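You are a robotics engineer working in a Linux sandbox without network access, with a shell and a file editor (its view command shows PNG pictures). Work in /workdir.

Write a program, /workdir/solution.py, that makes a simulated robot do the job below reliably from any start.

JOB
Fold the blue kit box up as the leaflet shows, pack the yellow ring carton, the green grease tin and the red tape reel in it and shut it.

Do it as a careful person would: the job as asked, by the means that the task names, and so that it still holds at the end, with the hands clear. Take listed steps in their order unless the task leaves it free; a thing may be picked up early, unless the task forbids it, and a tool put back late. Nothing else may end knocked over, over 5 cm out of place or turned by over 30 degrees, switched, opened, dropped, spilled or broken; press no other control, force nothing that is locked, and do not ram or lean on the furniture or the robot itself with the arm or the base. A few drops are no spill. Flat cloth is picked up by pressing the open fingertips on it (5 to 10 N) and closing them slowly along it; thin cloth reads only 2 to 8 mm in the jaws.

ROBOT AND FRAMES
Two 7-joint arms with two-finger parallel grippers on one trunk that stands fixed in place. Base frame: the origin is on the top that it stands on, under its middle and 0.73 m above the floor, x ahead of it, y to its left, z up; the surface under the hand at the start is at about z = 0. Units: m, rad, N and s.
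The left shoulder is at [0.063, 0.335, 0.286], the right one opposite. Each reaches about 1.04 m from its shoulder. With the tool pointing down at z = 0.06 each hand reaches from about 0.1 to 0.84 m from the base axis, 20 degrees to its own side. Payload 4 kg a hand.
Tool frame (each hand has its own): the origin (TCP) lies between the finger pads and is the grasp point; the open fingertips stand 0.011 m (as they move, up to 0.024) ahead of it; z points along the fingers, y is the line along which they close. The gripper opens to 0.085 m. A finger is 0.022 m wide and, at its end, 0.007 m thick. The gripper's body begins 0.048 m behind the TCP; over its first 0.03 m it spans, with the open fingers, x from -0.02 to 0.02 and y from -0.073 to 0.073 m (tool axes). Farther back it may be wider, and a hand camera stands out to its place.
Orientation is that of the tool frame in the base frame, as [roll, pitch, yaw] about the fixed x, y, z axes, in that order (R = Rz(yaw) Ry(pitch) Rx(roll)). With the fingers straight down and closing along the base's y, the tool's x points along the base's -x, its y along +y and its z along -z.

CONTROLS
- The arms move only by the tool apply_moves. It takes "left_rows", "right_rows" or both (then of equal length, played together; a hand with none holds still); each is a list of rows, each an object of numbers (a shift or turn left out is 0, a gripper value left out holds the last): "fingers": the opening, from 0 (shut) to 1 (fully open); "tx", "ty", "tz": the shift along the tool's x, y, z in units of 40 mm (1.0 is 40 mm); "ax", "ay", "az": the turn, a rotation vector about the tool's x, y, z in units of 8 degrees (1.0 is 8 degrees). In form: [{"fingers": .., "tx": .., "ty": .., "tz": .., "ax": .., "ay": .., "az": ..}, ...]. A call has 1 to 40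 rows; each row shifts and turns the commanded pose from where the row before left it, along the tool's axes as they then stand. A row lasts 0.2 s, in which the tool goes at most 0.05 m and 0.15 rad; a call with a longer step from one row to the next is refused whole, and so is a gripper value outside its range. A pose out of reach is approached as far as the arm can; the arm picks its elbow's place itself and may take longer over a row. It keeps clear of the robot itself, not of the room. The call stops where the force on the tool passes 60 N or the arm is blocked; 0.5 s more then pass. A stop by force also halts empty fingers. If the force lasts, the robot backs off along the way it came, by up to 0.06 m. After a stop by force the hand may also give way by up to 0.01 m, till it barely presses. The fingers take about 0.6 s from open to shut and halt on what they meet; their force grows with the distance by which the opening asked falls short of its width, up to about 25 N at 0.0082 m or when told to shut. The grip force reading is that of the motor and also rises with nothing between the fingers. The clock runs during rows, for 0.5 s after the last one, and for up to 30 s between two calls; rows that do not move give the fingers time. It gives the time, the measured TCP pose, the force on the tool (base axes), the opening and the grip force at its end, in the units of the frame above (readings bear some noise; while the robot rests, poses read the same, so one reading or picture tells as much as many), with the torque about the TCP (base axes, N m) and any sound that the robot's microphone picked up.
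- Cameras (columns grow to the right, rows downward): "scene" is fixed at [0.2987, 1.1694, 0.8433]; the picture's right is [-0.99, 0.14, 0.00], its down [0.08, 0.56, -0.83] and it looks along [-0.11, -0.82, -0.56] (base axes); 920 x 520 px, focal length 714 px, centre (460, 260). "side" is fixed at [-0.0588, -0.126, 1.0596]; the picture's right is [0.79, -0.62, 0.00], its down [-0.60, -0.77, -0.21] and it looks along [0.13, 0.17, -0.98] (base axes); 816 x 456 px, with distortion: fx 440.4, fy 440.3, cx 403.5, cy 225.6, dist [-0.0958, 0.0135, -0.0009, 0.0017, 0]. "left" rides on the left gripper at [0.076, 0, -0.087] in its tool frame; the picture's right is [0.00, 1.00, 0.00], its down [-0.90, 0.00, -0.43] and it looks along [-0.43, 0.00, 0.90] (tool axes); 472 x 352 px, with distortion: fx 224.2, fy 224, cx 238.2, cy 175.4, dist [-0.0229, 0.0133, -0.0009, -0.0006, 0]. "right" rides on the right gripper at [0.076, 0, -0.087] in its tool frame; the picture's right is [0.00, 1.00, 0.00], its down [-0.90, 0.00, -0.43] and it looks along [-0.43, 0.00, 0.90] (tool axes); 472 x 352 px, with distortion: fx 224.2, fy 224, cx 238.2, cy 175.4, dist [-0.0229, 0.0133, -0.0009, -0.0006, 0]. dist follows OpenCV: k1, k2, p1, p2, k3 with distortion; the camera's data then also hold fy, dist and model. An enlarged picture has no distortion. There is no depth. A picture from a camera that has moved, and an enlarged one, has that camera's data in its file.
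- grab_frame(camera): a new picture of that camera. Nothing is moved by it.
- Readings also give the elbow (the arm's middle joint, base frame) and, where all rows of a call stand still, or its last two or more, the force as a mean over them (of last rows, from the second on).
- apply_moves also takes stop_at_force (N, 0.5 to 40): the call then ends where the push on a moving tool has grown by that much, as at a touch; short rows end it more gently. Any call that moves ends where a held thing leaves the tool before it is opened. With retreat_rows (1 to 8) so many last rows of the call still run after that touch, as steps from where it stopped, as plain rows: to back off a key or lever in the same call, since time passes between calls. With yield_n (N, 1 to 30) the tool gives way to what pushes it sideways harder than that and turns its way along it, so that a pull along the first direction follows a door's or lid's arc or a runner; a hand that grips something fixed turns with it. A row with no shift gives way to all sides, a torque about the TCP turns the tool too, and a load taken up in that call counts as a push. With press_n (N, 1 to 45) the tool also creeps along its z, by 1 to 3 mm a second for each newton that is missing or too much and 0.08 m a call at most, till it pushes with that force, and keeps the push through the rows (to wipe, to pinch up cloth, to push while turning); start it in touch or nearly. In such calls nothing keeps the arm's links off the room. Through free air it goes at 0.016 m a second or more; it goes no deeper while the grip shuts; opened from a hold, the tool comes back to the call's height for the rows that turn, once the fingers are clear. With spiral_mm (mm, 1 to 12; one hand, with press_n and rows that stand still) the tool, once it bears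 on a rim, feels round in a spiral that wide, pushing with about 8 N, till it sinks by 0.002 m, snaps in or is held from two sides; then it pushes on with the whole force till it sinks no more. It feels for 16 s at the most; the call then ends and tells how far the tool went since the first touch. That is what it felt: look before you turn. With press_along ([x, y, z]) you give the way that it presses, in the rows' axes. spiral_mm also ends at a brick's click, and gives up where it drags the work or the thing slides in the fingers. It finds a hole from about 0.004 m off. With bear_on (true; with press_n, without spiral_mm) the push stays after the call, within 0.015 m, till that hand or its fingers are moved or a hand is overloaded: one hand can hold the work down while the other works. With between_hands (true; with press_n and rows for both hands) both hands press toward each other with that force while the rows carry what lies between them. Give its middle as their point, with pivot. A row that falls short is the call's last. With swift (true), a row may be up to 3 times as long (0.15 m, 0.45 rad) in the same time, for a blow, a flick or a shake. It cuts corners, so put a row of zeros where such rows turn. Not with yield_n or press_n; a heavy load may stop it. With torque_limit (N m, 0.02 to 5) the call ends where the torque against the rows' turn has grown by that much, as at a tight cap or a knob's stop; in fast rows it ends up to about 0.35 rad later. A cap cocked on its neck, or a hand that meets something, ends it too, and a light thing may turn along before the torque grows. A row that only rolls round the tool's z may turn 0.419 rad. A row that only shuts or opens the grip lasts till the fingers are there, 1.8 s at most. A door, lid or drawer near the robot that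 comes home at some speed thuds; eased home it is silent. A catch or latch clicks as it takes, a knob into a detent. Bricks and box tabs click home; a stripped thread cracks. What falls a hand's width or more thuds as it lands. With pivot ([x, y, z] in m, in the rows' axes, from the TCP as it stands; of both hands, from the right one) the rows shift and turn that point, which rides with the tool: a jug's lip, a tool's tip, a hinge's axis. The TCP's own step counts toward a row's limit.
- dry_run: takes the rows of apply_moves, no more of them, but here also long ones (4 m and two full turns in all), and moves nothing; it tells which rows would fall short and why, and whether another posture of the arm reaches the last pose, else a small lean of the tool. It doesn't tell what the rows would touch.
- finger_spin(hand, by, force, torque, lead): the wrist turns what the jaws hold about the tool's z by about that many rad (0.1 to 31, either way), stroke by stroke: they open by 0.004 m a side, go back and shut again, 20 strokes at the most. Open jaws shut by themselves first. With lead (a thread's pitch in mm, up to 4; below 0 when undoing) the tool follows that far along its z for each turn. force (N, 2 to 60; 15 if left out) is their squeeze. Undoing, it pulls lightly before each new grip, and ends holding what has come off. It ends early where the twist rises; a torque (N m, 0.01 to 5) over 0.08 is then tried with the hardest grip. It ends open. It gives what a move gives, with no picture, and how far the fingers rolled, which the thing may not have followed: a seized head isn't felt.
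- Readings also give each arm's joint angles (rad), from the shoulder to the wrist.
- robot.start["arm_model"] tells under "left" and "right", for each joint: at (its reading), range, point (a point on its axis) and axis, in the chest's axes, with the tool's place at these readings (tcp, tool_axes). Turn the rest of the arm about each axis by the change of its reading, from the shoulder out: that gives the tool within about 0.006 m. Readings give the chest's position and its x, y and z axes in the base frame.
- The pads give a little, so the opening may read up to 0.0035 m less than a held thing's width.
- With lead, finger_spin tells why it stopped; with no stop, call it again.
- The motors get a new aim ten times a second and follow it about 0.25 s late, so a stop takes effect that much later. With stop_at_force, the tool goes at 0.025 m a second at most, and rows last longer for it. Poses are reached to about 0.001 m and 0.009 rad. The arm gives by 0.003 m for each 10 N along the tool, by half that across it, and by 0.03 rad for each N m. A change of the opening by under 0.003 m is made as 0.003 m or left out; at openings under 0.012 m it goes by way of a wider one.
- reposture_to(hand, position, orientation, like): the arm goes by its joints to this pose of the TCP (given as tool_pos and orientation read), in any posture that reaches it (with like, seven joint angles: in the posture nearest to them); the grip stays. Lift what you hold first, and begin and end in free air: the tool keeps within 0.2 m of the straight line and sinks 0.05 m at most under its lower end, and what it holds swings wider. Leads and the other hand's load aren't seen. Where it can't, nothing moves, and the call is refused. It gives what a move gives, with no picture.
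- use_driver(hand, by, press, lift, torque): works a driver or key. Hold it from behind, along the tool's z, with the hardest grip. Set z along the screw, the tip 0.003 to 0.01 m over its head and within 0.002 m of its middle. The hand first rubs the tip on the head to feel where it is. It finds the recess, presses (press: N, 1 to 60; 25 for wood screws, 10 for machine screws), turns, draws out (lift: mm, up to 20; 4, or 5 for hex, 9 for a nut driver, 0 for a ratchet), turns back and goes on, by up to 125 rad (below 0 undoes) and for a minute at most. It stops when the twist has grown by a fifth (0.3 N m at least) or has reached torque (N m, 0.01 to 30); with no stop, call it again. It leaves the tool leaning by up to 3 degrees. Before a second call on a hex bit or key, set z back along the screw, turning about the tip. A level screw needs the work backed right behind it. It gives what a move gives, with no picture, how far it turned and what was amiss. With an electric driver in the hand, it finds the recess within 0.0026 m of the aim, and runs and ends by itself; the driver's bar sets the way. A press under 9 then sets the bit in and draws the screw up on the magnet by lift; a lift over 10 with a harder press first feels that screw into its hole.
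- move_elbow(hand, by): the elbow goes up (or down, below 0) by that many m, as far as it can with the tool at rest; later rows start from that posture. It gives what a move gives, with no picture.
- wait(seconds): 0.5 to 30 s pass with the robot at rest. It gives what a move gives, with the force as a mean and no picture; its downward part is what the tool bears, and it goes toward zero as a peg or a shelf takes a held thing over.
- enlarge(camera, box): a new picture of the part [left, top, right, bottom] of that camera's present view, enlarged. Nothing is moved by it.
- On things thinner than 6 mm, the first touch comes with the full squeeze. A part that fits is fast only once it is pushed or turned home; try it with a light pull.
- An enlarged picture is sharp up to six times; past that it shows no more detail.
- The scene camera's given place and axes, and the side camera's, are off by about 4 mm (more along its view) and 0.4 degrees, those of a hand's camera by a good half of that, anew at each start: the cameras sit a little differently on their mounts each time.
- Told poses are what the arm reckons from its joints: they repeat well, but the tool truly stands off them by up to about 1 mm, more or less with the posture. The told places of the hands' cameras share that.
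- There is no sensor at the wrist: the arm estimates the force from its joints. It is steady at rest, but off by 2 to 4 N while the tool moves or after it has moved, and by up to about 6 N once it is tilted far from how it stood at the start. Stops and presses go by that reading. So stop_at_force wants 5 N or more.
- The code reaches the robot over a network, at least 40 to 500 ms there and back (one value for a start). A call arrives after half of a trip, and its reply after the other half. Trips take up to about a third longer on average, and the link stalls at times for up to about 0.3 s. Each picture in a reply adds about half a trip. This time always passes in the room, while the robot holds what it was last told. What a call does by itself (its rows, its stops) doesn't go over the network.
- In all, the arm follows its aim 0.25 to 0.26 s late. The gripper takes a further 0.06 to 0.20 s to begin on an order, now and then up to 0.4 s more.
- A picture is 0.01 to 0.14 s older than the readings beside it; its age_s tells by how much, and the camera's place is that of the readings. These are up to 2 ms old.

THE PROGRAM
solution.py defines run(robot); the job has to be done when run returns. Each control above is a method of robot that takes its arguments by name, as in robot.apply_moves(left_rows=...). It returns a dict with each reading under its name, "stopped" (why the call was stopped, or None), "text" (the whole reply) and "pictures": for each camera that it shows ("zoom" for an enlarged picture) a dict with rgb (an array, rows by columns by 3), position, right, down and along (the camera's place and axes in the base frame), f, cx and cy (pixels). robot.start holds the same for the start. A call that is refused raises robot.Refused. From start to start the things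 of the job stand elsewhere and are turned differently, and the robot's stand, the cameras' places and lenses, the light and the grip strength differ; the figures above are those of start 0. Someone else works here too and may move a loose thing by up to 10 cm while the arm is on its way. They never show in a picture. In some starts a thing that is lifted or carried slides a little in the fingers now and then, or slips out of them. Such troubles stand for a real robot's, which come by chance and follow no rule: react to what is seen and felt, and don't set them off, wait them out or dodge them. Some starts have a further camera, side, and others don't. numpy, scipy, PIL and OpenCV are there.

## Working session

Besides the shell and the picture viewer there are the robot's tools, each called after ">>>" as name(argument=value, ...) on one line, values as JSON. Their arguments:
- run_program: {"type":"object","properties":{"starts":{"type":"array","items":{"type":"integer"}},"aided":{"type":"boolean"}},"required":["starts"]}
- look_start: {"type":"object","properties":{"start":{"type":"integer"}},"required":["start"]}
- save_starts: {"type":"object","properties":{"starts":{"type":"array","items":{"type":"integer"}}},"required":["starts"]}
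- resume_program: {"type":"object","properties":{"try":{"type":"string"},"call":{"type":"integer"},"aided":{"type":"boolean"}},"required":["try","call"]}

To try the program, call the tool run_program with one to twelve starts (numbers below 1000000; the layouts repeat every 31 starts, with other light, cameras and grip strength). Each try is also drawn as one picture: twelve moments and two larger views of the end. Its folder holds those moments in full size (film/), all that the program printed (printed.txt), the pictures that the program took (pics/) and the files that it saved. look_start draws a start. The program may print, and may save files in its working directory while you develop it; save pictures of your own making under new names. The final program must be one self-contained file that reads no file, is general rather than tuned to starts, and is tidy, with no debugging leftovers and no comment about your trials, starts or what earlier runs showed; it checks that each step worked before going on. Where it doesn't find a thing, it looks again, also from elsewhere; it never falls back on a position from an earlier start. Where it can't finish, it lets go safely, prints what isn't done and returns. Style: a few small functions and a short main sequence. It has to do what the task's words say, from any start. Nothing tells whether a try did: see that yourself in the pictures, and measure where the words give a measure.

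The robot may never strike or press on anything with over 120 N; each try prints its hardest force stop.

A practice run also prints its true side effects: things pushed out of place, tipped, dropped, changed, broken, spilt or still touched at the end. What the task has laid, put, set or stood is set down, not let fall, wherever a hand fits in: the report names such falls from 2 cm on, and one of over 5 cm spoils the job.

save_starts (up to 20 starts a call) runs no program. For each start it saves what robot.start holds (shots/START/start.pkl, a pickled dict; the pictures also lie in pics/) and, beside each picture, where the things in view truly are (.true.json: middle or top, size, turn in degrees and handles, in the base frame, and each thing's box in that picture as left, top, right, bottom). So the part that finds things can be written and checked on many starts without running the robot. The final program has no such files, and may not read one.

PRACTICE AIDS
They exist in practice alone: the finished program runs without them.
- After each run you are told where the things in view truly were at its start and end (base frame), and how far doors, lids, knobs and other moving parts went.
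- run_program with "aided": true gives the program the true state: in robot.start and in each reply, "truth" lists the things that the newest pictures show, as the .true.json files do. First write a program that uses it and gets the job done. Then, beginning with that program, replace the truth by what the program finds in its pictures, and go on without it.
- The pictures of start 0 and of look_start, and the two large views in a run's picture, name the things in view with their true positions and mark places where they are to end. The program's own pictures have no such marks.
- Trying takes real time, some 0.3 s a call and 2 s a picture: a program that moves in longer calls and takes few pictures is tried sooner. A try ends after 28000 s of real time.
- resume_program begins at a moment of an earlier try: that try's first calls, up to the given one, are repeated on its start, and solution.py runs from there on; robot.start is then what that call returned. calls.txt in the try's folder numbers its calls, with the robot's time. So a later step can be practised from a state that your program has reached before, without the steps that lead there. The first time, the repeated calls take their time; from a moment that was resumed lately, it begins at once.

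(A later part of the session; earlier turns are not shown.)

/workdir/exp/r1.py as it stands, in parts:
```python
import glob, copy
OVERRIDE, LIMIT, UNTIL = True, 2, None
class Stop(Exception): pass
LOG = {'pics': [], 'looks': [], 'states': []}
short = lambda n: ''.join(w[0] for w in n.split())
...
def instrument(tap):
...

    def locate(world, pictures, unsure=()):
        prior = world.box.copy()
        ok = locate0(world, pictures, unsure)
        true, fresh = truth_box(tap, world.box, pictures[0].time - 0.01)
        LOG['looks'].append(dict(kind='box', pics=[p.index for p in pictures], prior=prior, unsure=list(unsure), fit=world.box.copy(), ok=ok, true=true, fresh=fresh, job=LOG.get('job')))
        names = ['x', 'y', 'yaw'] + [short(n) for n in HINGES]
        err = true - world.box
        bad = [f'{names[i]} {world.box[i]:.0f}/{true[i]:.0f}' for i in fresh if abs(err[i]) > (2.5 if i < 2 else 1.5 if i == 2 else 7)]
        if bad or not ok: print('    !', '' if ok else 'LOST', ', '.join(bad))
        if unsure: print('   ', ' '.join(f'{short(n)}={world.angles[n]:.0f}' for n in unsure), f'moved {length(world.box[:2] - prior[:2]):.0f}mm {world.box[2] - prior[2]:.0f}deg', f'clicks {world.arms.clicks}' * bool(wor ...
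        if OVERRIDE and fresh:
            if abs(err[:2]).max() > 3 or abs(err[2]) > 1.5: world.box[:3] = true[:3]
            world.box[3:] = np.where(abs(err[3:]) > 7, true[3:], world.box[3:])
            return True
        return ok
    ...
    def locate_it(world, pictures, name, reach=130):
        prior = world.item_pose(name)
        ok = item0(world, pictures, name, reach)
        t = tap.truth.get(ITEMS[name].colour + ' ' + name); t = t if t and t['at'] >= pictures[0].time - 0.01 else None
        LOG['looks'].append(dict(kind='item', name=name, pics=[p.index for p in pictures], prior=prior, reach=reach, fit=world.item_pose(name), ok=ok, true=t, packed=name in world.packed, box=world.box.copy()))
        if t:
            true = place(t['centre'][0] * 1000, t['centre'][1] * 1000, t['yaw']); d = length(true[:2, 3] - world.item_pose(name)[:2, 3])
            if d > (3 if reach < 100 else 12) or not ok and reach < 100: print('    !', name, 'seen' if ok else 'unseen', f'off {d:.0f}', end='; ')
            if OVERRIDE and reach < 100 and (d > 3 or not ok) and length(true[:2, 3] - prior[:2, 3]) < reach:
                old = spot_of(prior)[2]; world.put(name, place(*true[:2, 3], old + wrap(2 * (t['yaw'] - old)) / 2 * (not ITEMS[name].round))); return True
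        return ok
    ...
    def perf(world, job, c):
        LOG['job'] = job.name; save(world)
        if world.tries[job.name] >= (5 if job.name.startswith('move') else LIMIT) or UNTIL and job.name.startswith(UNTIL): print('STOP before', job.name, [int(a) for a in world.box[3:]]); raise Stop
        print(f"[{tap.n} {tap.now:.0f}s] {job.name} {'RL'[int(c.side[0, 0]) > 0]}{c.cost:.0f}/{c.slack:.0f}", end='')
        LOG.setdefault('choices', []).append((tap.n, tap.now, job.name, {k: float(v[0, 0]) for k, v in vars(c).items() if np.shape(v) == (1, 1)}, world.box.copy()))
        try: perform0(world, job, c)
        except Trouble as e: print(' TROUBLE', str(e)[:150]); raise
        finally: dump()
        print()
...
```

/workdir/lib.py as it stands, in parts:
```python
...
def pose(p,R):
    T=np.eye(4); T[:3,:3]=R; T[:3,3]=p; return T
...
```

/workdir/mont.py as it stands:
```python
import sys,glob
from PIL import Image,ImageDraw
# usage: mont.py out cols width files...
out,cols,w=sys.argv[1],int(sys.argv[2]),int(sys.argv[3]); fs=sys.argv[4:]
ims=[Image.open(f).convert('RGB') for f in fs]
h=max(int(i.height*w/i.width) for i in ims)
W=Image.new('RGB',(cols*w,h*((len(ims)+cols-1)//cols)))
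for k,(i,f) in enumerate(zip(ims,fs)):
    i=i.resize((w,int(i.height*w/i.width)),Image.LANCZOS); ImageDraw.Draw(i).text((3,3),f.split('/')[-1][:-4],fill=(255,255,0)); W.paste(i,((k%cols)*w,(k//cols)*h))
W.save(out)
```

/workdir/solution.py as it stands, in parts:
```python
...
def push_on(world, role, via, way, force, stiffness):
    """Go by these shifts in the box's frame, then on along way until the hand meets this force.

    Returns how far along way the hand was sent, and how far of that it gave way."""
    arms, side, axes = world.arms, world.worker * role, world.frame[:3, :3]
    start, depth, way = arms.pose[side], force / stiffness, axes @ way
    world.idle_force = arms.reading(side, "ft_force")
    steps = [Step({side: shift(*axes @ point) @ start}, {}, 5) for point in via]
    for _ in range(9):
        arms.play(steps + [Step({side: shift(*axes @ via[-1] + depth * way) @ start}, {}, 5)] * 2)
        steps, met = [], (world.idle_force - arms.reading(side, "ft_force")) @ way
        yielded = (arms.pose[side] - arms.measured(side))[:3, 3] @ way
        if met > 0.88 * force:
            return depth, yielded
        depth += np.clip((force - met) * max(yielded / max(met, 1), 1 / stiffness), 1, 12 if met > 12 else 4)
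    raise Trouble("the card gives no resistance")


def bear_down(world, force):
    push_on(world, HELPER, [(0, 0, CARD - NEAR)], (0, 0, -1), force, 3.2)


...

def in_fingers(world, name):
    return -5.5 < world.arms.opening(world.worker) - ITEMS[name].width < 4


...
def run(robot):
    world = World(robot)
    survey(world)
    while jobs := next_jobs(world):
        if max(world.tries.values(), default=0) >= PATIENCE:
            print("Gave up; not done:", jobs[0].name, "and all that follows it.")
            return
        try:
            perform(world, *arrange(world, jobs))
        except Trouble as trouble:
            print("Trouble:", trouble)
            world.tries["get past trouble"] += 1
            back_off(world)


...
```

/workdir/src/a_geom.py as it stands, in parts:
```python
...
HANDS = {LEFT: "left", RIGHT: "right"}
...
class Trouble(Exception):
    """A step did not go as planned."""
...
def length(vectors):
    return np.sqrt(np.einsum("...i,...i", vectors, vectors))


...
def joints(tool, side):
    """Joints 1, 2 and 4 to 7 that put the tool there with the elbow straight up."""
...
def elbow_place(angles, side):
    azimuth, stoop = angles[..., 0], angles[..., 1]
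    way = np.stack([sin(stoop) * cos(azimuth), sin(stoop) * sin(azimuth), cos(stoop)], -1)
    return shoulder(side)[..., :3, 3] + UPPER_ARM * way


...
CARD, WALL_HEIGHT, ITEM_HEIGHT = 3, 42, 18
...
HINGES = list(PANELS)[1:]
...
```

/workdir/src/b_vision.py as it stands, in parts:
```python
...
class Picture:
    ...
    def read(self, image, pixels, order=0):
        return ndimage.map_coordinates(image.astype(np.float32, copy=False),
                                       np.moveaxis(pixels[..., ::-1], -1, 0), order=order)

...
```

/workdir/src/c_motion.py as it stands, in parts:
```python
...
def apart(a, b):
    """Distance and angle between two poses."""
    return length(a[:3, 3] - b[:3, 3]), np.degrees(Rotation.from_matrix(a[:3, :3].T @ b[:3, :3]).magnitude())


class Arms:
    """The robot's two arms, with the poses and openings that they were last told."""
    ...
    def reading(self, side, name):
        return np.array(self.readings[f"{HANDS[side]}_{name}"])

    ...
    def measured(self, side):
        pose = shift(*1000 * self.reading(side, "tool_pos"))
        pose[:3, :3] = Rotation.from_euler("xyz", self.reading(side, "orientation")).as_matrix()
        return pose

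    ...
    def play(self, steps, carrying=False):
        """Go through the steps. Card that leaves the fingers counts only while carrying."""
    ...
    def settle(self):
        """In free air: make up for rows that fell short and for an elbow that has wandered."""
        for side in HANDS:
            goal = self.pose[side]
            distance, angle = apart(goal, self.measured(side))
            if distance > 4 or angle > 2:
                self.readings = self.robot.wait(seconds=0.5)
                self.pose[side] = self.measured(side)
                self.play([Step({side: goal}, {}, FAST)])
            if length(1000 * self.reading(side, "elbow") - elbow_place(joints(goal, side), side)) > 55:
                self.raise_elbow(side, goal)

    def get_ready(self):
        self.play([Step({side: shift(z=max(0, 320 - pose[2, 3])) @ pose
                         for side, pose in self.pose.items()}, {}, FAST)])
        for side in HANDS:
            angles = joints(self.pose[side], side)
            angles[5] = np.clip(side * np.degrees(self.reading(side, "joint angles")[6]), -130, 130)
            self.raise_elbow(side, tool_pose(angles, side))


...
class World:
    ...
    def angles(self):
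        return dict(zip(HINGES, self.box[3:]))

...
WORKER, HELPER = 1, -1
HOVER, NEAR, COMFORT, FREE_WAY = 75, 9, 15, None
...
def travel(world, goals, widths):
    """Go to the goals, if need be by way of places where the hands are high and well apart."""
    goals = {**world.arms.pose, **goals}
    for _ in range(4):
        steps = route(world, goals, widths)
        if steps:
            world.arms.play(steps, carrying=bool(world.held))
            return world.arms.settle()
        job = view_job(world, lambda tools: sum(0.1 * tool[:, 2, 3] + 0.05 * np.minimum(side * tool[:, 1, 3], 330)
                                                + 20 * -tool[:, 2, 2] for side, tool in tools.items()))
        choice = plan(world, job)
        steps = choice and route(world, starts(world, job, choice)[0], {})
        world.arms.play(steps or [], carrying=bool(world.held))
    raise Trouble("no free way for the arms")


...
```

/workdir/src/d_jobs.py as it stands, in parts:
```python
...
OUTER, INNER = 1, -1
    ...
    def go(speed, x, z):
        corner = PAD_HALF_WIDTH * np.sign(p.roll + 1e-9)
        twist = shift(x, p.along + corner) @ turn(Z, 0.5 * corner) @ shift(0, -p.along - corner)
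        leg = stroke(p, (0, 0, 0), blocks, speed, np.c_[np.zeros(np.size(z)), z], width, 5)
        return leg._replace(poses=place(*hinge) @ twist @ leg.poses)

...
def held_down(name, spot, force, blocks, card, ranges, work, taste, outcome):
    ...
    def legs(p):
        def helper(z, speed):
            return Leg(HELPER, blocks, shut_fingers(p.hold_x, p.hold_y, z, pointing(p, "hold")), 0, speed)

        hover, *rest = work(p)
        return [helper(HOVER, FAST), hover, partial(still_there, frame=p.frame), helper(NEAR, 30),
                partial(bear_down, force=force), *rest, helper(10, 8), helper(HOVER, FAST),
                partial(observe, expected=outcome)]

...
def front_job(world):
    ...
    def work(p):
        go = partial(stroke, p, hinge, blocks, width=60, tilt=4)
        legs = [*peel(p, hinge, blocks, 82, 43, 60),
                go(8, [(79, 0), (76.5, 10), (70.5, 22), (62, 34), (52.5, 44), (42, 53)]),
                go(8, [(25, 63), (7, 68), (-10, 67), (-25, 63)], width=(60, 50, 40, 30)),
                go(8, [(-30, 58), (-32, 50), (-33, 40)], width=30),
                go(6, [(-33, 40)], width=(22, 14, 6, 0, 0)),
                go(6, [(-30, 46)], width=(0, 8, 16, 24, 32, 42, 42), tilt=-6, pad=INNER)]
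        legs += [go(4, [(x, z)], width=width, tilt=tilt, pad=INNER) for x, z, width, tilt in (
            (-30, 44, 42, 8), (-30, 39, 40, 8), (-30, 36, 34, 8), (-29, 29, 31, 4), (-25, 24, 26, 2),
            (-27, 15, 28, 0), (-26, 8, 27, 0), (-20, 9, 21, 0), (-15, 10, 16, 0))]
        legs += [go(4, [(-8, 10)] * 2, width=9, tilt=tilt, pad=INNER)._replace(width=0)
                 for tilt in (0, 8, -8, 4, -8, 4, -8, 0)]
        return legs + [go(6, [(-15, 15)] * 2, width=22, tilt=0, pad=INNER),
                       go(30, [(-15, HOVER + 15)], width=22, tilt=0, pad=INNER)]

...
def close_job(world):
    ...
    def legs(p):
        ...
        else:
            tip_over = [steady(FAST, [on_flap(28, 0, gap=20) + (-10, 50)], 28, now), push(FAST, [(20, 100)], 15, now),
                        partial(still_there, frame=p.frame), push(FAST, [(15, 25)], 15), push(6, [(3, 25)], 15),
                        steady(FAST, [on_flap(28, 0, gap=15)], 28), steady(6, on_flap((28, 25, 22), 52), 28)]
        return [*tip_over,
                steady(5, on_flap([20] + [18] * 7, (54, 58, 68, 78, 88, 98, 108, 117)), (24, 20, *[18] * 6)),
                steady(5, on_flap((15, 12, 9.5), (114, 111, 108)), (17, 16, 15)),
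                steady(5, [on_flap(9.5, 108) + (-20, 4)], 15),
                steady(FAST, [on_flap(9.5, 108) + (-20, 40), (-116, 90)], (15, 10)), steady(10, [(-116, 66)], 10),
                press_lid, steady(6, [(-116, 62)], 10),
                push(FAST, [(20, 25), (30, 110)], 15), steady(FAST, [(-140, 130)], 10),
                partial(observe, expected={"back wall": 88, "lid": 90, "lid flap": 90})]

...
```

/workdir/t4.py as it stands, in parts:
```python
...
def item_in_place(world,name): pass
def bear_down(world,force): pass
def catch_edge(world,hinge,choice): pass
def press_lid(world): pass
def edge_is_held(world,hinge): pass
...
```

```bash
cd /workdir; python3 - <<'E'
def sub(f,a,b,n=1):
    s=open(f).read(); assert s.count(a)>=1,(f,a); open(f,'w').write(s.replace(a,b) if n==0 else s.replace(a,b,n))
d='src/d_jobs.py'; e='src/e_main.py'
s=open(e).read(); i=s.index('def press_lid'); j=s.index('def in_fingers')
s=s[:i]+'''def gently(world):
    if world.arms.reading(-world.worker, "ft_force")[Z] > 20:
        raise Trouble("the lid does not go down")


'''+s[j:]
s=s.replace('''def bear_down(world, force):
    push_on(world, HELPER,''','''def bear_down(world, role, force):
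    push_on(world, role,''').replace('for _ in range(9):\n        arms.play(steps','for _ in range(6):\n        arms.play(steps')
open(e,'w').write(s)
sub(d,'partial(bear_down, force=force)','partial(bear_down, role=HELPER, force=force)')
sub(d,'''steady(10, [(-116, 66)], 10),
                press_lid, steady(6, [(-116, 62)], 10),''','''
                *[leg for z in (60, 54, 48, 42.5) for leg in (steady(6, [(-116, z)], 10), gently)],
                steady(6, [(-116, 62)], 10),''')
sub(d,'(15, 10)), \n','(15, 10)),\n')
sub(d,'''        return legs + [go(6, [(-15, 15)] * 2, width=22, tilt=0, pad=INNER),
                       go(30, [(-15, HOVER + 15)], width=22, tilt=0, pad=INNER)]''','''        go = partial(go, tilt=0, pad=INNER)
        return legs + [go(6, [(-15, 15)] * 2, width=22), go(30, [(-15, 62)], width=22),
                       go(8, [(-6, 62), (-6, WALL_HEIGHT + NEAR - CARD)], width=0),
                       partial(bear_down, role=WORKER, force=30), go(20, [(-6, HOVER + 15)], width=0)]''')
sub('t4.py','def bear_down(world,force)','def bear_down(world,role,force)')
sub('t4.py','def press_lid(world)','def gently(world)')
E
ls runs/058_start3/film; python3 mont.py v/a.png 2 800 $(ls runs/058_start3/film/*.png | tail -2) runs/058_start3/pics/000_scene.png runs/058_start3/pics/000_side.png; cat runs/058_start3/calls.txt
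```

```text
00_0s.png
01_6s.png
02_6s.png
03_11s.png
04_13s.png
05_13s.png
06_21s.png
07_21s.png
08_26s.png
09_37s.png
10_37s.png
11_37s.png
1 1.5 s apply_moves
2 2.9 s reposture_to
3 5.6 s reposture_to
4 10.8 s apply_moves
5 12.8 s reposture_to
6 12.9 s grab_frame
7 13.1 s grab_frame
8 13.3 s grab_frame
9 13.5 s grab_frame
10 21.1 s apply_moves
11 23.7 s reposture_to
12 26.0 s reposture_to
13 26.1 s grab_frame
14 26.3 s grab_frame
15 37.0 s apply_moves
```

View /workdir/v/a.png

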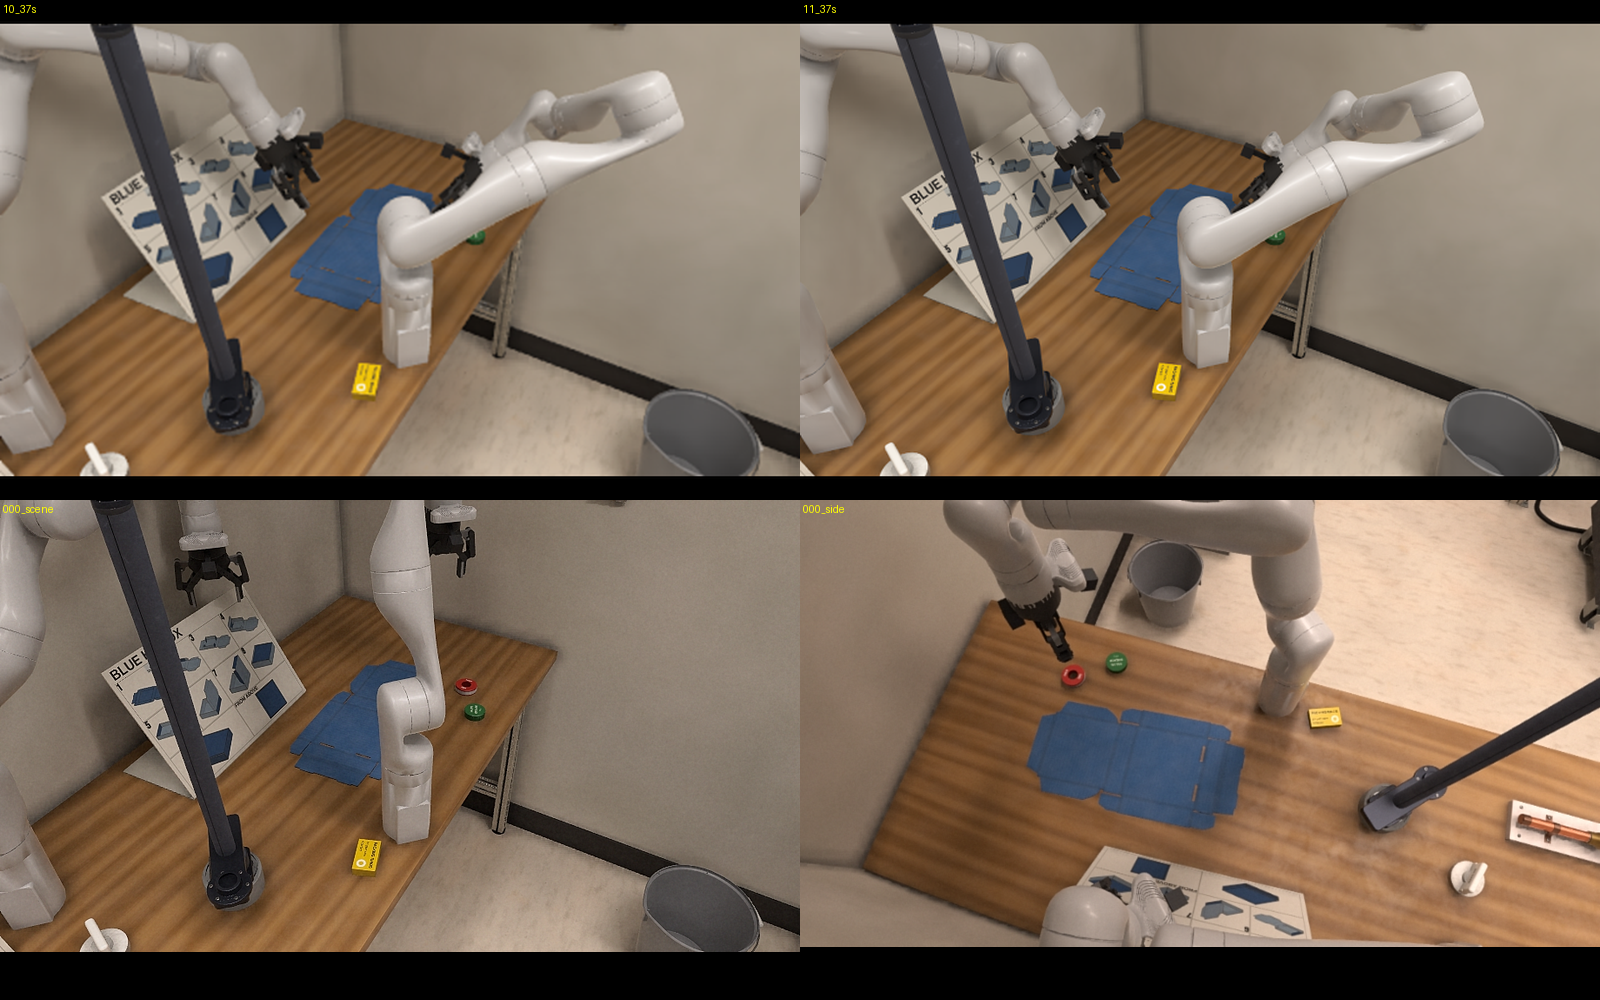

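```bash
cd /workdir; python3 - <<'E'
def sub(f,a,b,n=1):
    s=open(f).read(); assert s.count(a)>=1,(f,a); open(f,'w').write(s.replace(a,b) if n==0 else s.replace(a,b,n))
c='src/c_motion.py'
sub(c,'''    def get_ready(self):''','''    def cruise(self, steps, carrying):
        """Go a long way through free air, in pieces, since the elbows wander as the arms move."""
        for piece in np.array_split(np.arange(len(steps)), len(steps) // 11 + 1):
            self.play([steps[i] for i in piece], carrying)
            self.settle()

    def get_ready(self):''')
sub(c,'''            world.arms.play(steps, carrying=bool(world.held))
            return world.arms.settle()''','''            return world.arms.cruise(steps, bool(world.held))''')
sub(c,'world.arms.play(steps or [], carrying=bool(world.held))','world.arms.cruise(steps or [], bool(world.held))')
sub(c,'side)) > 55:','side)) > 45:')
sub('exp/r1.py','''    def locate(world''','''    settle0 = Arms.settle
    def settle(self):
        d = [length(1000 * self.reading(s, "elbow") - elbow_place(joints(self.pose[s], s), s)) for s in HANDS]
        m = [apart(self.pose[s], self.measured(s)) for s in HANDS]
        LOG.setdefault('drift', []).append((tap.n, d, m))
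        if max(d) > 110 or np.max(m) > 8: print(f' (drift {max(d):.0f} short {np.max(m):.0f} @{tap.n})', end='')
        settle0(self)
    Arms.settle = settle

    def locate(world''')
sub('exp/r1.py',"if bad or not ok: print('    !'","if (bad or not ok) and TALK: print('    !'")
sub('exp/r1.py',"if d > (3 if reach < 100 else 12) or not ok and reach < 100: print","if TALK and (d > (3 if reach < 100 else 12) or not ok and reach < 100): print")
sub('exp/r1.py',"""        if unsure: print('   ', ' '.join(f'{short(n)}={world.angles[n]:.0f}' for n in unsure), f'moved {length(world.box[:2] - prior[:2]):.0f}mm {world.box[2] - prior[2]:.0f}deg', f'clicks {world.arms.clicks}' * bool(world.arms.clicks), end='\\n' if bad else '; ')
""","""        if unsure: print(' >', ' '.join(f'{short(n)}={true[3 + HINGES.index(n)]:.0f}' for n in unsure if n in list(unsure)[:1] or not n.endswith('ear')), f'mv{length(true[:2] - prior[:2]):.0f}', f'clicks {world.arms.clicks}' * ('front wall' in unsure), end='')
""")
sub('exp/r1.py','OVERRIDE, LIMIT, UNTIL = True, 2, None','OVERRIDE, LIMIT, UNTIL, TALK = True, 3, None, False')
sub('exp/r1.py','''] {job.name} {''','''] {job.name.replace('fold the ', '').replace('the ', '')} {''')
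sub('exp/r1.py',"print(' TROUBLE', str(e)[:150]); raise","print(' ', end=''); raise")
sub('src/e_main.py','print("Trouble:", trouble)','print("Trouble:", str(trouble)[:110])')
E
./mk2 exp/r1.py
```

```text
(no output)
```

>>> run_program(starts=[3,4,9,6], aided=true)

```text
start 3: the program ran to its end; ended at 431 s after 205 calls; force stops 0; side effects: none; picture: runs/066_start3/film.png
truly, at the start (base frame, m): blue kit box middle [0.362, -0.31, 0.002], turned -130.0 degrees; yellow ring carton middle [-0.007, -0.235, 0.009], turned 156.0 degrees; blue kit box inside top [0.363, -0.311, 0.003], turned -130.0 degrees; green grease tin middle [0.348, -0.586, 0.009], turned -23.0 degrees; red tape reel middle [0.452, -0.605, 0.009], turned -134.0 degrees; leaflet middle [0.46, -0.005, 0.133], turned -42.0 degrees; blue kit box right lid wing middle [0.457, -0.508, 0.002], turned to 0.0 degrees (shut 90.0, open 0.0); blue kit box right back ear middle [0.375, -0.451, 0.002], turned to 0.0 degrees (shut 90.0, open 0.0); blue kit box lid middle [0.513, -0.436, 0.002], turned to 0.0 degrees (shut 90.0, open 0.0); blue kit box back wall middle [0.44, -0.374, 0.002], turned to -0.0 degrees (shut 90.0, open 0.0); blue kit box lid flap middle [0.584, -0.494, 0.002], turned to 0.0 degrees (shut 90.0, open 0.0); blue kit box left side middle [0.427, -0.232, 0.002], turned to 0.0 degrees (shut 90.0, open 0.0); blue kit box left front ear middle [0.348, -0.166, 0.002], turned to 0.0 degrees (shut 90.0, open 0.0); blue kit box right side middle [0.297, -0.387, 0.002], turned to 0.0 degrees (shut 90.0, open 0.0); blue kit box left back ear middle [0.504, -0.296, 0.002], turned to 0.0 degrees (shut 90.0, open 0.0); blue kit box left lid wing middle [0.574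, -0.367, 0.002], turned to 0.0 degrees (shut 90.0, open 0.0)
truly, at the end (base frame, m): blue kit box middle [0.38, -0.328, 0.002], turned -131.0 degrees; yellow ring carton middle [-0.007, -0.235, 0.009], turned 156.0 degrees; blue kit box inside top [0.382, -0.329, 0.003], turned -131.0 degrees; green grease tin middle [0.348, -0.586, 0.009], turned -23.0 degrees; red tape reel middle [0.452, -0.605, 0.009], turned -134.0 degrees; blue kit box right lid wing middle [0.471, -0.528, 0.002], turned to 1.0 degrees (shut 90.0, open 0.0); blue kit box left back ear middle [0.479, -0.335, 0.021], turned to 87.8 degrees (shut 90.0, open 0.0); blue kit box lid middle [0.529, -0.457, 0.002], turned to 0.0 degrees (shut 90.0, open 0.0); blue kit box left lid wing middle [0.591, -0.389, 0.002], turned to 0.6 degrees (shut 90.0, open 0.0); blue kit box back wall middle [0.457, -0.394, 0.002], turned to -0.0 degrees (shut 90.0, open 0.0); blue kit box right back ear middle [0.4, -0.423, 0.021], turned to 91.4 degrees (shut 90.0, open 0.0); blue kit box lid flap middle [0.599, -0.517, 0.002], turned to 0.1 degrees (shut 90.0, open 0.0); blue kit box left side middle [0.434, -0.266, 0.021], turned to 89.7 degrees (shut 90.0, open 0.0); blue kit box right side middle [0.327, -0.389, 0.021], turned to 89.7 degrees (shut 90.0, open 0.0); blue kit box wall top middle [0.321, -0.276, 0.04], turned to 94.7 degrees (shut 90.0, open 0.0); blue kit box left front ear middle [0.359, -0.233, 0.021], turned to 89.5 degrees (shut 90.0, open 0.0)
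truly, parts that move: blue kit box right lid wing turns from 90 (shut) to 0 (open) degrees: 0 at the start, 0 to 1 on the way, 1 at the end; blue kit box right back ear turns from 90 (shut) to 0 (open) degrees: 0 at the start, -77 to 91.7 on the way, 91.4 at the end; blue kit box lid turns from 90 (shut) to 0 (open) degrees: 0 at the start, -0.5 to 0.2 on the way, 0 at the end; blue kit box back wall turns from 90 (shut) to 0 (open) degrees: -0 at the start, -0.2 to 0.6 on the way, -0 at the end; blue kit box lid flap turns from 90 (shut) to 0 (open) degrees: 0 at the start, 0 to 0.1 on the way, 0.1 at the end; blue kit box left side turns from 90 (shut) to 0 (open) degrees: 0 at the start, 0 to 157.9 on the way, 89.7 at the end; blue kit box left front ear turns from 90 (shut) to 0 (open) degrees: 0 at the start, -68.5 to 90.4 on the way, 89.5 at the end; blue kit box right side turns from 90 (shut) to 0 (open) degrees: 0 at the start, 0 to 160.2 on the way, 89.7 at the end
[26 41s] right side R3/11 > rs=89 mv2 
[42 77s] left side L3/11 > ls=86 mv2 
[59 114s] right back ear R1/8 > rbe=92 rs=89 mv2 
[71 146s] left front ear L1/15 > lfe=88 ls=87 mv1 
[83 176s] left back ear R2/16 > lbe=88 ls=87 mv1 
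[96 209s] right front ear L5/0 > rfe=88 rs=89 mv1 
[109 242s] front wall L2/9 Trouble: the card gives no resistance
[135 304s] front wall L3/11 > fw=89 wt=95 iw=84 mv4 clicks 2
[160 363s] right lid wing R4/12 Trouble: stopped in row 4 (left hand): the arm was blocked; the commanded pose is now the measured one
[174 385s] right lid wing R3/11 Trouble: the edge has slipped off the pad
[190 407s] right lid wing R6/15 Trouble: stopped in row 4 (left hand): the arm was blocked; the commanded pose is now the measured one
STOP before fold the right lid wing [90, 94, 80, 0, 0, 0, 89, 90, 87, 0, 89, 88, 91, 0]
end 430s cpu 62

start 4: the program ran to its end; ended at 122 s after 76 calls; force stops 0; side effects: none; picture: runs/066_start4/film.png
truly, at the start (base frame, m): blue kit box middle [0.208, 0.163, 0.002], turned 149.0 degrees; yellow ring carton middle [0.288, 0.408, 0.009], turned -109.0 degrees; blue kit box inside top [0.207, 0.162, 0.003], turned 149.0 degrees; green grease tin middle [0.261, -0.333, 0.009], turned 90.0 degrees; red tape reel middle [0.042, -0.203, 0.009], turned -18.0 degrees; leaflet middle [0.502, 0.205, 0.133], turned -86.0 degrees; blue kit box left front ear middle [0.347, 0.199, 0.002], turned to 0.0 degrees (shut 90.0, open 0.0); blue kit box inner wall middle [0.283, 0.289, 0.002], turned to 0.0 degrees (shut 90.0, open 0.0); blue kit box wall top middle [0.271, 0.27, 0.002], turned to 0.0 degrees (shut 90.0, open 0.0); blue kit box front wall middle [0.26, 0.25, 0.002], turned to -0.0 degrees (shut 90.0, open 0.0); blue kit box left side middle [0.294, 0.111, 0.002], turned to 0.0 degrees (shut 90.0, open 0.0); blue kit box left back ear middle [0.242, 0.025, 0.002], turned to 0.0 degrees (shut 90.0, open 0.0); blue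 kit box left lid wing middle [0.183, -0.055, 0.002], turned to 0.0 degrees (shut 90.0, open 0.0); blue kit box right front ear middle [0.174, 0.303, 0.002], turned to 0.0 degrees (shut 90.0, open 0.0); blue kit box back wall middle [0.155, 0.076, 0.002], turned to -0.0 degrees (shut 90.0, open 0.0); blue kit box right side middle [0.121, 0.215, 0.002], turned to 0.0 degrees (shut 90.0, open 0.0)
truly, at the end (base frame, m): blue kit box middle [0.201, 0.165, 0.002], turned 147.0 degrees; yellow ring carton middle [0.288, 0.408, 0.009], turned -109.0 degrees; blue kit box inside top [0.2, 0.164, 0.003], turned 147.0 degrees; green grease tin middle [0.261, -0.333, 0.009], turned 90.0 degrees; red tape reel middle [0.042, -0.203, 0.009], turned -18.0 degrees; blue kit box left side middle [0.286, 0.11, 0.002], turned to -0.0 degrees (shut 90.0, open 0.0); blue kit box front wall middle [0.256, 0.25, 0.002], turned to 0.1 degrees (shut 90.0, open 0.0); blue kit box wall top middle [0.268, 0.27, 0.002], turned to -0.0 degrees (shut 90.0, open 0.0); blue kit box right front ear middle [0.172, 0.306, 0.002], turned to 0.1 degrees (shut 90.0, open 0.0); blue kit box right side middle [0.116, 0.22, 0.002], turned to 0.1 degrees (shut 90.0, open 0.0); blue kit box inner wall middle [0.28, 0.288, 0.002], turned to -0.0 degrees (shut 90.0, open 0.0); blue kit box left front ear middle [0.341, 0.197, 0.002], turned to 0.1 degrees (shut 90.0, open 0.0); blue kit box left back ear middle [0.232, 0.026, 0.002], turned to 0.2 degrees (shut 90.0, open 0.0); blue kit box back wall middle [0.146, 0.08, 0.002], turned to 0.0 degrees (shut 90.0, open 0.0); blue kit box right back ear middle [0.062, 0.135, 0.002], turned to 0.1 degrees (shut 90.0, open 0.0); blue kit box left lid wing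 middle [0.17, -0.053, 0.002], turned to -0.0 degrees (shut 90.0, open 0.0)
truly, parts that move: blue kit box left front ear turns from 90 (shut) to 0 (open) degrees: 0 at the start, 0 to 0.1 on the way, 0.1 at the end; blue kit box inner wall turns from 90 (shut) to 0 (open) degrees: 0 at the start, 0 to 0 on the way, -0 at the end; blue kit box wall top turns from 90 (shut) to 0 (open) degrees: 0 at the start, 0 to 0 on the way, -0 at the end; blue kit box front wall turns from 90 (shut) to 0 (open) degrees: -0 at the start, -0 to 0.1 on the way, 0.1 at the end; blue kit box left side turns from 90 (shut) to 0 (open) degrees: 0 at the start, 0 to 0.1 on the way, -0 at the end; blue kit box left back ear turns from 90 (shut) to 0 (open) degrees: 0 at the start, 0 to 0.2 on the way, 0.2 at the end; blue kit box left lid wing turns from 90 (shut) to 0 (open) degrees: 0 at the start, 0 to 0 on the way, -0 at the end; blue kit box right front ear turns from 90 (shut) to 0 (open) degrees: 0 at the start, 0 to 0.1 on the way, 0.1 at the end
[23 37s] left side R8/15 Trouble: the edge has slipped off the pad
[39 63s] left side L14/3 Trouble: the edge has slipped off the pad
[58 91s] left side R9/10 Trouble: the edge has slipped off the pad
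STOP before fold the left side [0, 0, 0, 0, 0, 0, 0, 0, 0, 0, -1, 0, 0, 0]
end 121s cpu 17

start 9: the program ran to its end; ended at 645 s after 293 calls; force stops 0; side effects: none; picture: runs/066_start9/film.png
truly, at the start (base frame, m): blue kit box middle [0.326, -0.297, 0.002], turned -107.0 degrees; yellow ring carton middle [0.057, -0.175, 0.009], turned -28.0 degrees; blue kit box inside top [0.328, -0.298, 0.003], turned -107.0 degrees; green grease tin middle [0.556, -0.514, 0.009], turned -82.0 degrees; red tape reel middle [0.365, -0.577, 0.009], turned -142.0 degrees; leaflet middle [0.45, -0.027, 0.133], turned -37.0 degrees; blue kit box left side middle [0.355, -0.2, 0.002], turned to 0.0 degrees (shut 90.0, open 0.0); blue kit box left front ear middle [0.257, -0.171, 0.002], turned to 0.0 degrees (shut 90.0, open 0.0); blue kit box left back ear middle [0.451, -0.229, 0.002], turned to 0.0 degrees (shut 90.0, open 0.0); blue kit box right back ear middle [0.394, -0.422, 0.002], turned to 0.0 degrees (shut 90.0, open 0.0); blue kit box right lid wing middle [0.491, -0.442, 0.002], turned to 0.0 degrees (shut 90.0, open 0.0); blue kit box front wall middle [0.229, -0.268, 0.002], turned to -0.0 degrees (shut 90.0, open 0.0); blue kit box wall top middle [0.207, -0.262, 0.002], turned to 0.0 degrees (shut 90.0, open 0.0); blue kit box right side middle [0.297, -0.394, 0.002], turned to 0.0 degrees (shut 90.0, open 0.0); blue kit box left lid wing middle [0.544, -0.266, 0.002], turned to 0.0 degrees (shut 90.0, open 0.0); blue kit box inner wall middle [0.186, -0.255, 0.002], turned to 0.0 degrees (shut 90.0, open 0.0)
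truly, at the end (base frame, m): blue kit box middle [0.354, -0.258, 0.002], turned -127.0 degrees; yellow ring carton middle [0.057, -0.175, 0.009], turned -28.0 degrees; blue kit box inside top [0.356, -0.259, 0.003], turned -127.0 degrees; green grease tin middle [0.555, -0.516, 0.009], turned -84.0 degrees; red tape reel middle [0.365, -0.577, 0.009], turned -142.0 degrees; blue kit box right lid wing middle [0.459, -0.451, 0.002], turned to 0.1 degrees (shut 90.0, open 0.0); blue kit box lid middle [0.512, -0.376, 0.002], turned to 0.0 degrees (shut 90.0, open 0.0); blue kit box left lid wing middle [0.569, -0.305, 0.002], turned to 0.5 degrees (shut 90.0, open 0.0); blue kit box back wall middle [0.435, -0.318, 0.002], turned to -0.0 degrees (shut 90.0, open 0.0); blue kit box left back ear middle [0.453, -0.258, 0.021], turned to 88.2 degrees (shut 90.0, open 0.0); blue kit box lid flap middle [0.585, -0.431, 0.002], turned to 0.3 degrees (shut 90.0, open 0.0); blue kit box right back ear middle [0.381, -0.352, 0.021], turned to 89.7 degrees (shut 90.0, open 0.0); blue kit box left side middle [0.403, -0.192, 0.021], turned to 89.7 degrees (shut 90.0, open 0.0); blue kit box right side middle [0.305, -0.323, 0.021], turned to 89.9 degrees (shut 90.0, open 0.0); blue kit box inner wall middle [0.295, -0.213, 0.021], turned to 84.4 degrees (shut 90.0, open 0.0); blue kit box left front ear middle [0.326, -0.165, 0.021], turned to 89.5 degrees (shut 90.0, open 0.0)
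truly, parts that move: blue kit box left side turns from 90 (shut) to 0 (open) degrees: 0 at the start, 0 to 159.4 on the way, 89.7 at the end; blue kit box left front ear turns from 90 (shut) to 0 (open) degrees: 0 at the start, -74.4 to 90 on the way, 89.5 at the end; blue kit box left back ear turns from 90 (shut) to 0 (open) degrees: 0 at the start, -74.3 to 88.6 on the way, 88.2 at the end; blue kit box right back ear turns from 90 (shut) to 0 (open) degrees: 0 at the start, -78.9 to 90.1 on the way, 89.7 at the end; blue kit box right lid wing turns from 90 (shut) to 0 (open) degrees: 0 at the start, 0 to 0.6 on the way, 0.1 at the end; blue kit box front wall turns from 90 (shut) to 0 (open) degrees: -0 at the start, -0.1 to 90.6 on the way, 89.3 at the end; blue kit box wall top turns from 90 (shut) to 0 (open) degrees: 0 at the start, 0 to 95.1 on the way, 94.6 at the end; blue kit box right side turns from 90 (shut) to 0 (open) degrees: 0 at the start, 0 to 160.9 on the way, 89.9 at the end
[30 51s] left side L2/12 > ls=88 mv3 
[48 93s] right side R3/5 > rs=91 mv2 
[64 136s] right back ear R1/9 > rbe=90 rs=91 mv2 
[75 170s] left back ear L2/7 > lbe=89 ls=88 mv1 
[86 202s] left front ear L1/9 > lfe=89 ls=89 mv1 
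[97 232s] right front ear R13/6 > rfe=52 rs=88 mv26 
[113 275s] right front ear R6/11 > rfe=87 rs=91 mv2 
[128 312s] move box L1/15
[136 337s] front wall L3/11 Trouble: the card gives no resistance
[163 403s] front wall L1/10 > fw=89 wt=95 iw=84 mv5 clicks 2
[184 459s] left lid wing R4/11 Trouble: the edge has slipped off the pad
[205 500s] left lid wing R2/13 Trouble: stopped in row 2 (left hand): the arm was blocked; the commanded pose is now the measured one
[222 526s] left lid wing R2/11 Trouble: stopped in row 2 (left hand): the arm was blocked; the commanded pose is now the measured one
[240 553s] right lid wing R3/12 Trouble: the edge has slipped off the pad
[257 585s] right lid wing R2/11 Trouble: the edge has slipped off the pad
[274 611s] right lid wing R3/14 Trouble: the edge has slipped off the pad
STOP before fold the right lid wing [91, 88, 90, 0, 0, 0, 94, 87, 91, 0, 90, 88, 90, 0]
end 644s cpu 92

start 6: the program crashed; ended at 56 s after 29 calls; force stops 0; side effects: none; picture: runs/066_start6/film.png
truly, at the start (base frame, m): blue kit box middle [0.198, 0.189, 0.002], turned 170.0 degrees; yellow ring carton middle [0.278, 0.418, 0.009], turned -8.0 degrees; blue kit box inside top [0.198, 0.187, 0.003], turned 170.0 degrees; green grease tin middle [0.269, -0.265, 0.009], turned 58.0 degrees; red tape reel middle [0.139, -0.178, 0.009], turned 111.0 degrees; leaflet middle [0.508, 0.114, 0.133], turned -95.0 degrees; blue kit box left lid wing middle [0.253, -0.024, 0.002], turned to 0.0 degrees (shut 90.0, open 0.0); blue kit box left back ear middle [0.28, 0.072, 0.002], turned to 0.0 degrees (shut 90.0, open 0.0); white wheel adapter middle [0.295, 0.7, 0.03], turned -20.0 degrees; blue kit box left side middle [0.298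, 0.171, 0.002], turned to 0.0 degrees (shut 90.0, open 0.0); blue kit box lid middle [0.163, -0.005, 0.002], turned to 0.0 degrees (shut 90.0, open 0.0); blue kit box back wall middle [0.18, 0.089, 0.002], turned to -0.0 degrees (shut 90.0, open 0.0); blue kit box lid flap middle [0.147, -0.096, 0.002], turned to 0.0 degrees (shut 90.0, open 0.0); blue kit box right lid wing middle [0.073, 0.008, 0.002], turned to 0.0 degrees (shut 90.0, open 0.0); blue kit box left front ear middle [0.315, 0.272, 0.002], turned to 0.0 degrees (shut 90.0, open 0.0); blue kit box right back ear middle [0.081, 0.108, 0.002], turned to 0.0 degrees (shut 90.0, open 0.0)
truly, at the end (base frame, m): blue kit box middle [0.198, 0.189, 0.002], turned 170.0 degrees; yellow ring carton middle [0.278, 0.418, 0.009], turned -8.0 degrees; blue kit box inside top [0.198, 0.187, 0.003], turned 170.0 degrees; green grease tin middle [0.269, -0.265, 0.009], turned 58.0 degrees; red tape reel middle [0.139, -0.178, 0.009], turned 111.0 degrees; blue kit box left back ear middle [0.28, 0.072, 0.002], turned to 0.0 degrees (shut 90.0, open 0.0); blue kit box left lid wing middle [0.253, -0.024, 0.002], turned to 0.0 degrees (shut 90.0, open 0.0); blue kit box back wall middle [0.18, 0.089, 0.002], turned to -0.0 degrees (shut 90.0, open 0.0); blue kit box inner wall middle [0.224, 0.333, 0.002], turned to 0.0 degrees (shut 90.0, open 0.0); blue kit box wall top middle [0.22, 0.311, 0.002], turned to 0.0 degrees (shut 90.0, open 0.0); blue kit box lid middle [0.163, -0.005, 0.002], turned to 0.0 degrees (shut 90.0, open 0.0); blue kit box front wall middle [0.216, 0.288, 0.002], turned to -0.0 degrees (shut 90.0, open 0.0); blue kit box left side middle [0.298, 0.171, 0.002], turned to 0.0 degrees (shut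 90.0, open 0.0); blue kit box right front ear middle [0.117, 0.307, 0.002], turned to 0.0 degrees (shut 90.0, open 0.0); blue kit box left front ear middle [0.315, 0.272, 0.002], turned to 0.0 degrees (shut 90.0, open 0.0); blue kit box lid flap middle [0.147, -0.096, 0.002], turned to 0.0 degrees (shut 90.0, open 0.0)
truly, parts that move: blue kit box left lid wing turns from 90 (shut) to 0 (open) degrees: 0 at the start, 0 to 0 on the way, 0 at the end; blue kit box left back ear turns from 90 (shut) to 0 (open) degrees: 0 at the start, 0 to 0 on the way, 0 at the end; blue kit box left side turns from 90 (shut) to 0 (open) degrees: 0 at the start, 0 to 0 on the way, 0 at the end; blue kit box lid turns from 90 (shut) to 0 (open) degrees: 0 at the start, 0 to 0 on the way, 0 at the end; blue kit box back wall turns from 90 (shut) to 0 (open) degrees: -0 at the start, -0 to -0 on the way, -0 at the end; blue kit box lid flap turns from 90 (shut) to 0 (open) degrees: 0 at the start, 0 to 0 on the way, 0 at the end; blue kit box right lid wing turns from 90 (shut) to 0 (open) degrees: 0 at the start, 0 to 0 on the way, 0 at the end; blue kit box left front ear turns from 90 (shut) to 0 (open) degrees: 0 at the start, 0 to 0 on the way, 0 at the end
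end 53s cpu 14
Traceback (most recent call last):
  File "solution.py", line 1911, in run
    try: run0(tap)
         ~~~~^^^^^
  File "solution.py", line 1758, in run
    perform(world, *arrange(world, jobs))
                    ~~~~~~~^^^^^^^^^^^^^
  File "solution.py", line 1882, in arr
    save(world); return arrange0(world, *a, **k)
                        ~~~~~~~~^^^^^^^^^^^^^^^^
  File "solution.py", line 1715, in arrange
    way = plan(world, first, effort=effort + 1)
  File "solution.py", line 970, in plan
    typical = one(SimpleNamespace(**{name: max(values) for name, values in ranges.items()}))
                                           ~~~^^^^^^^^
ValueError: max() iterable argument is empty
```

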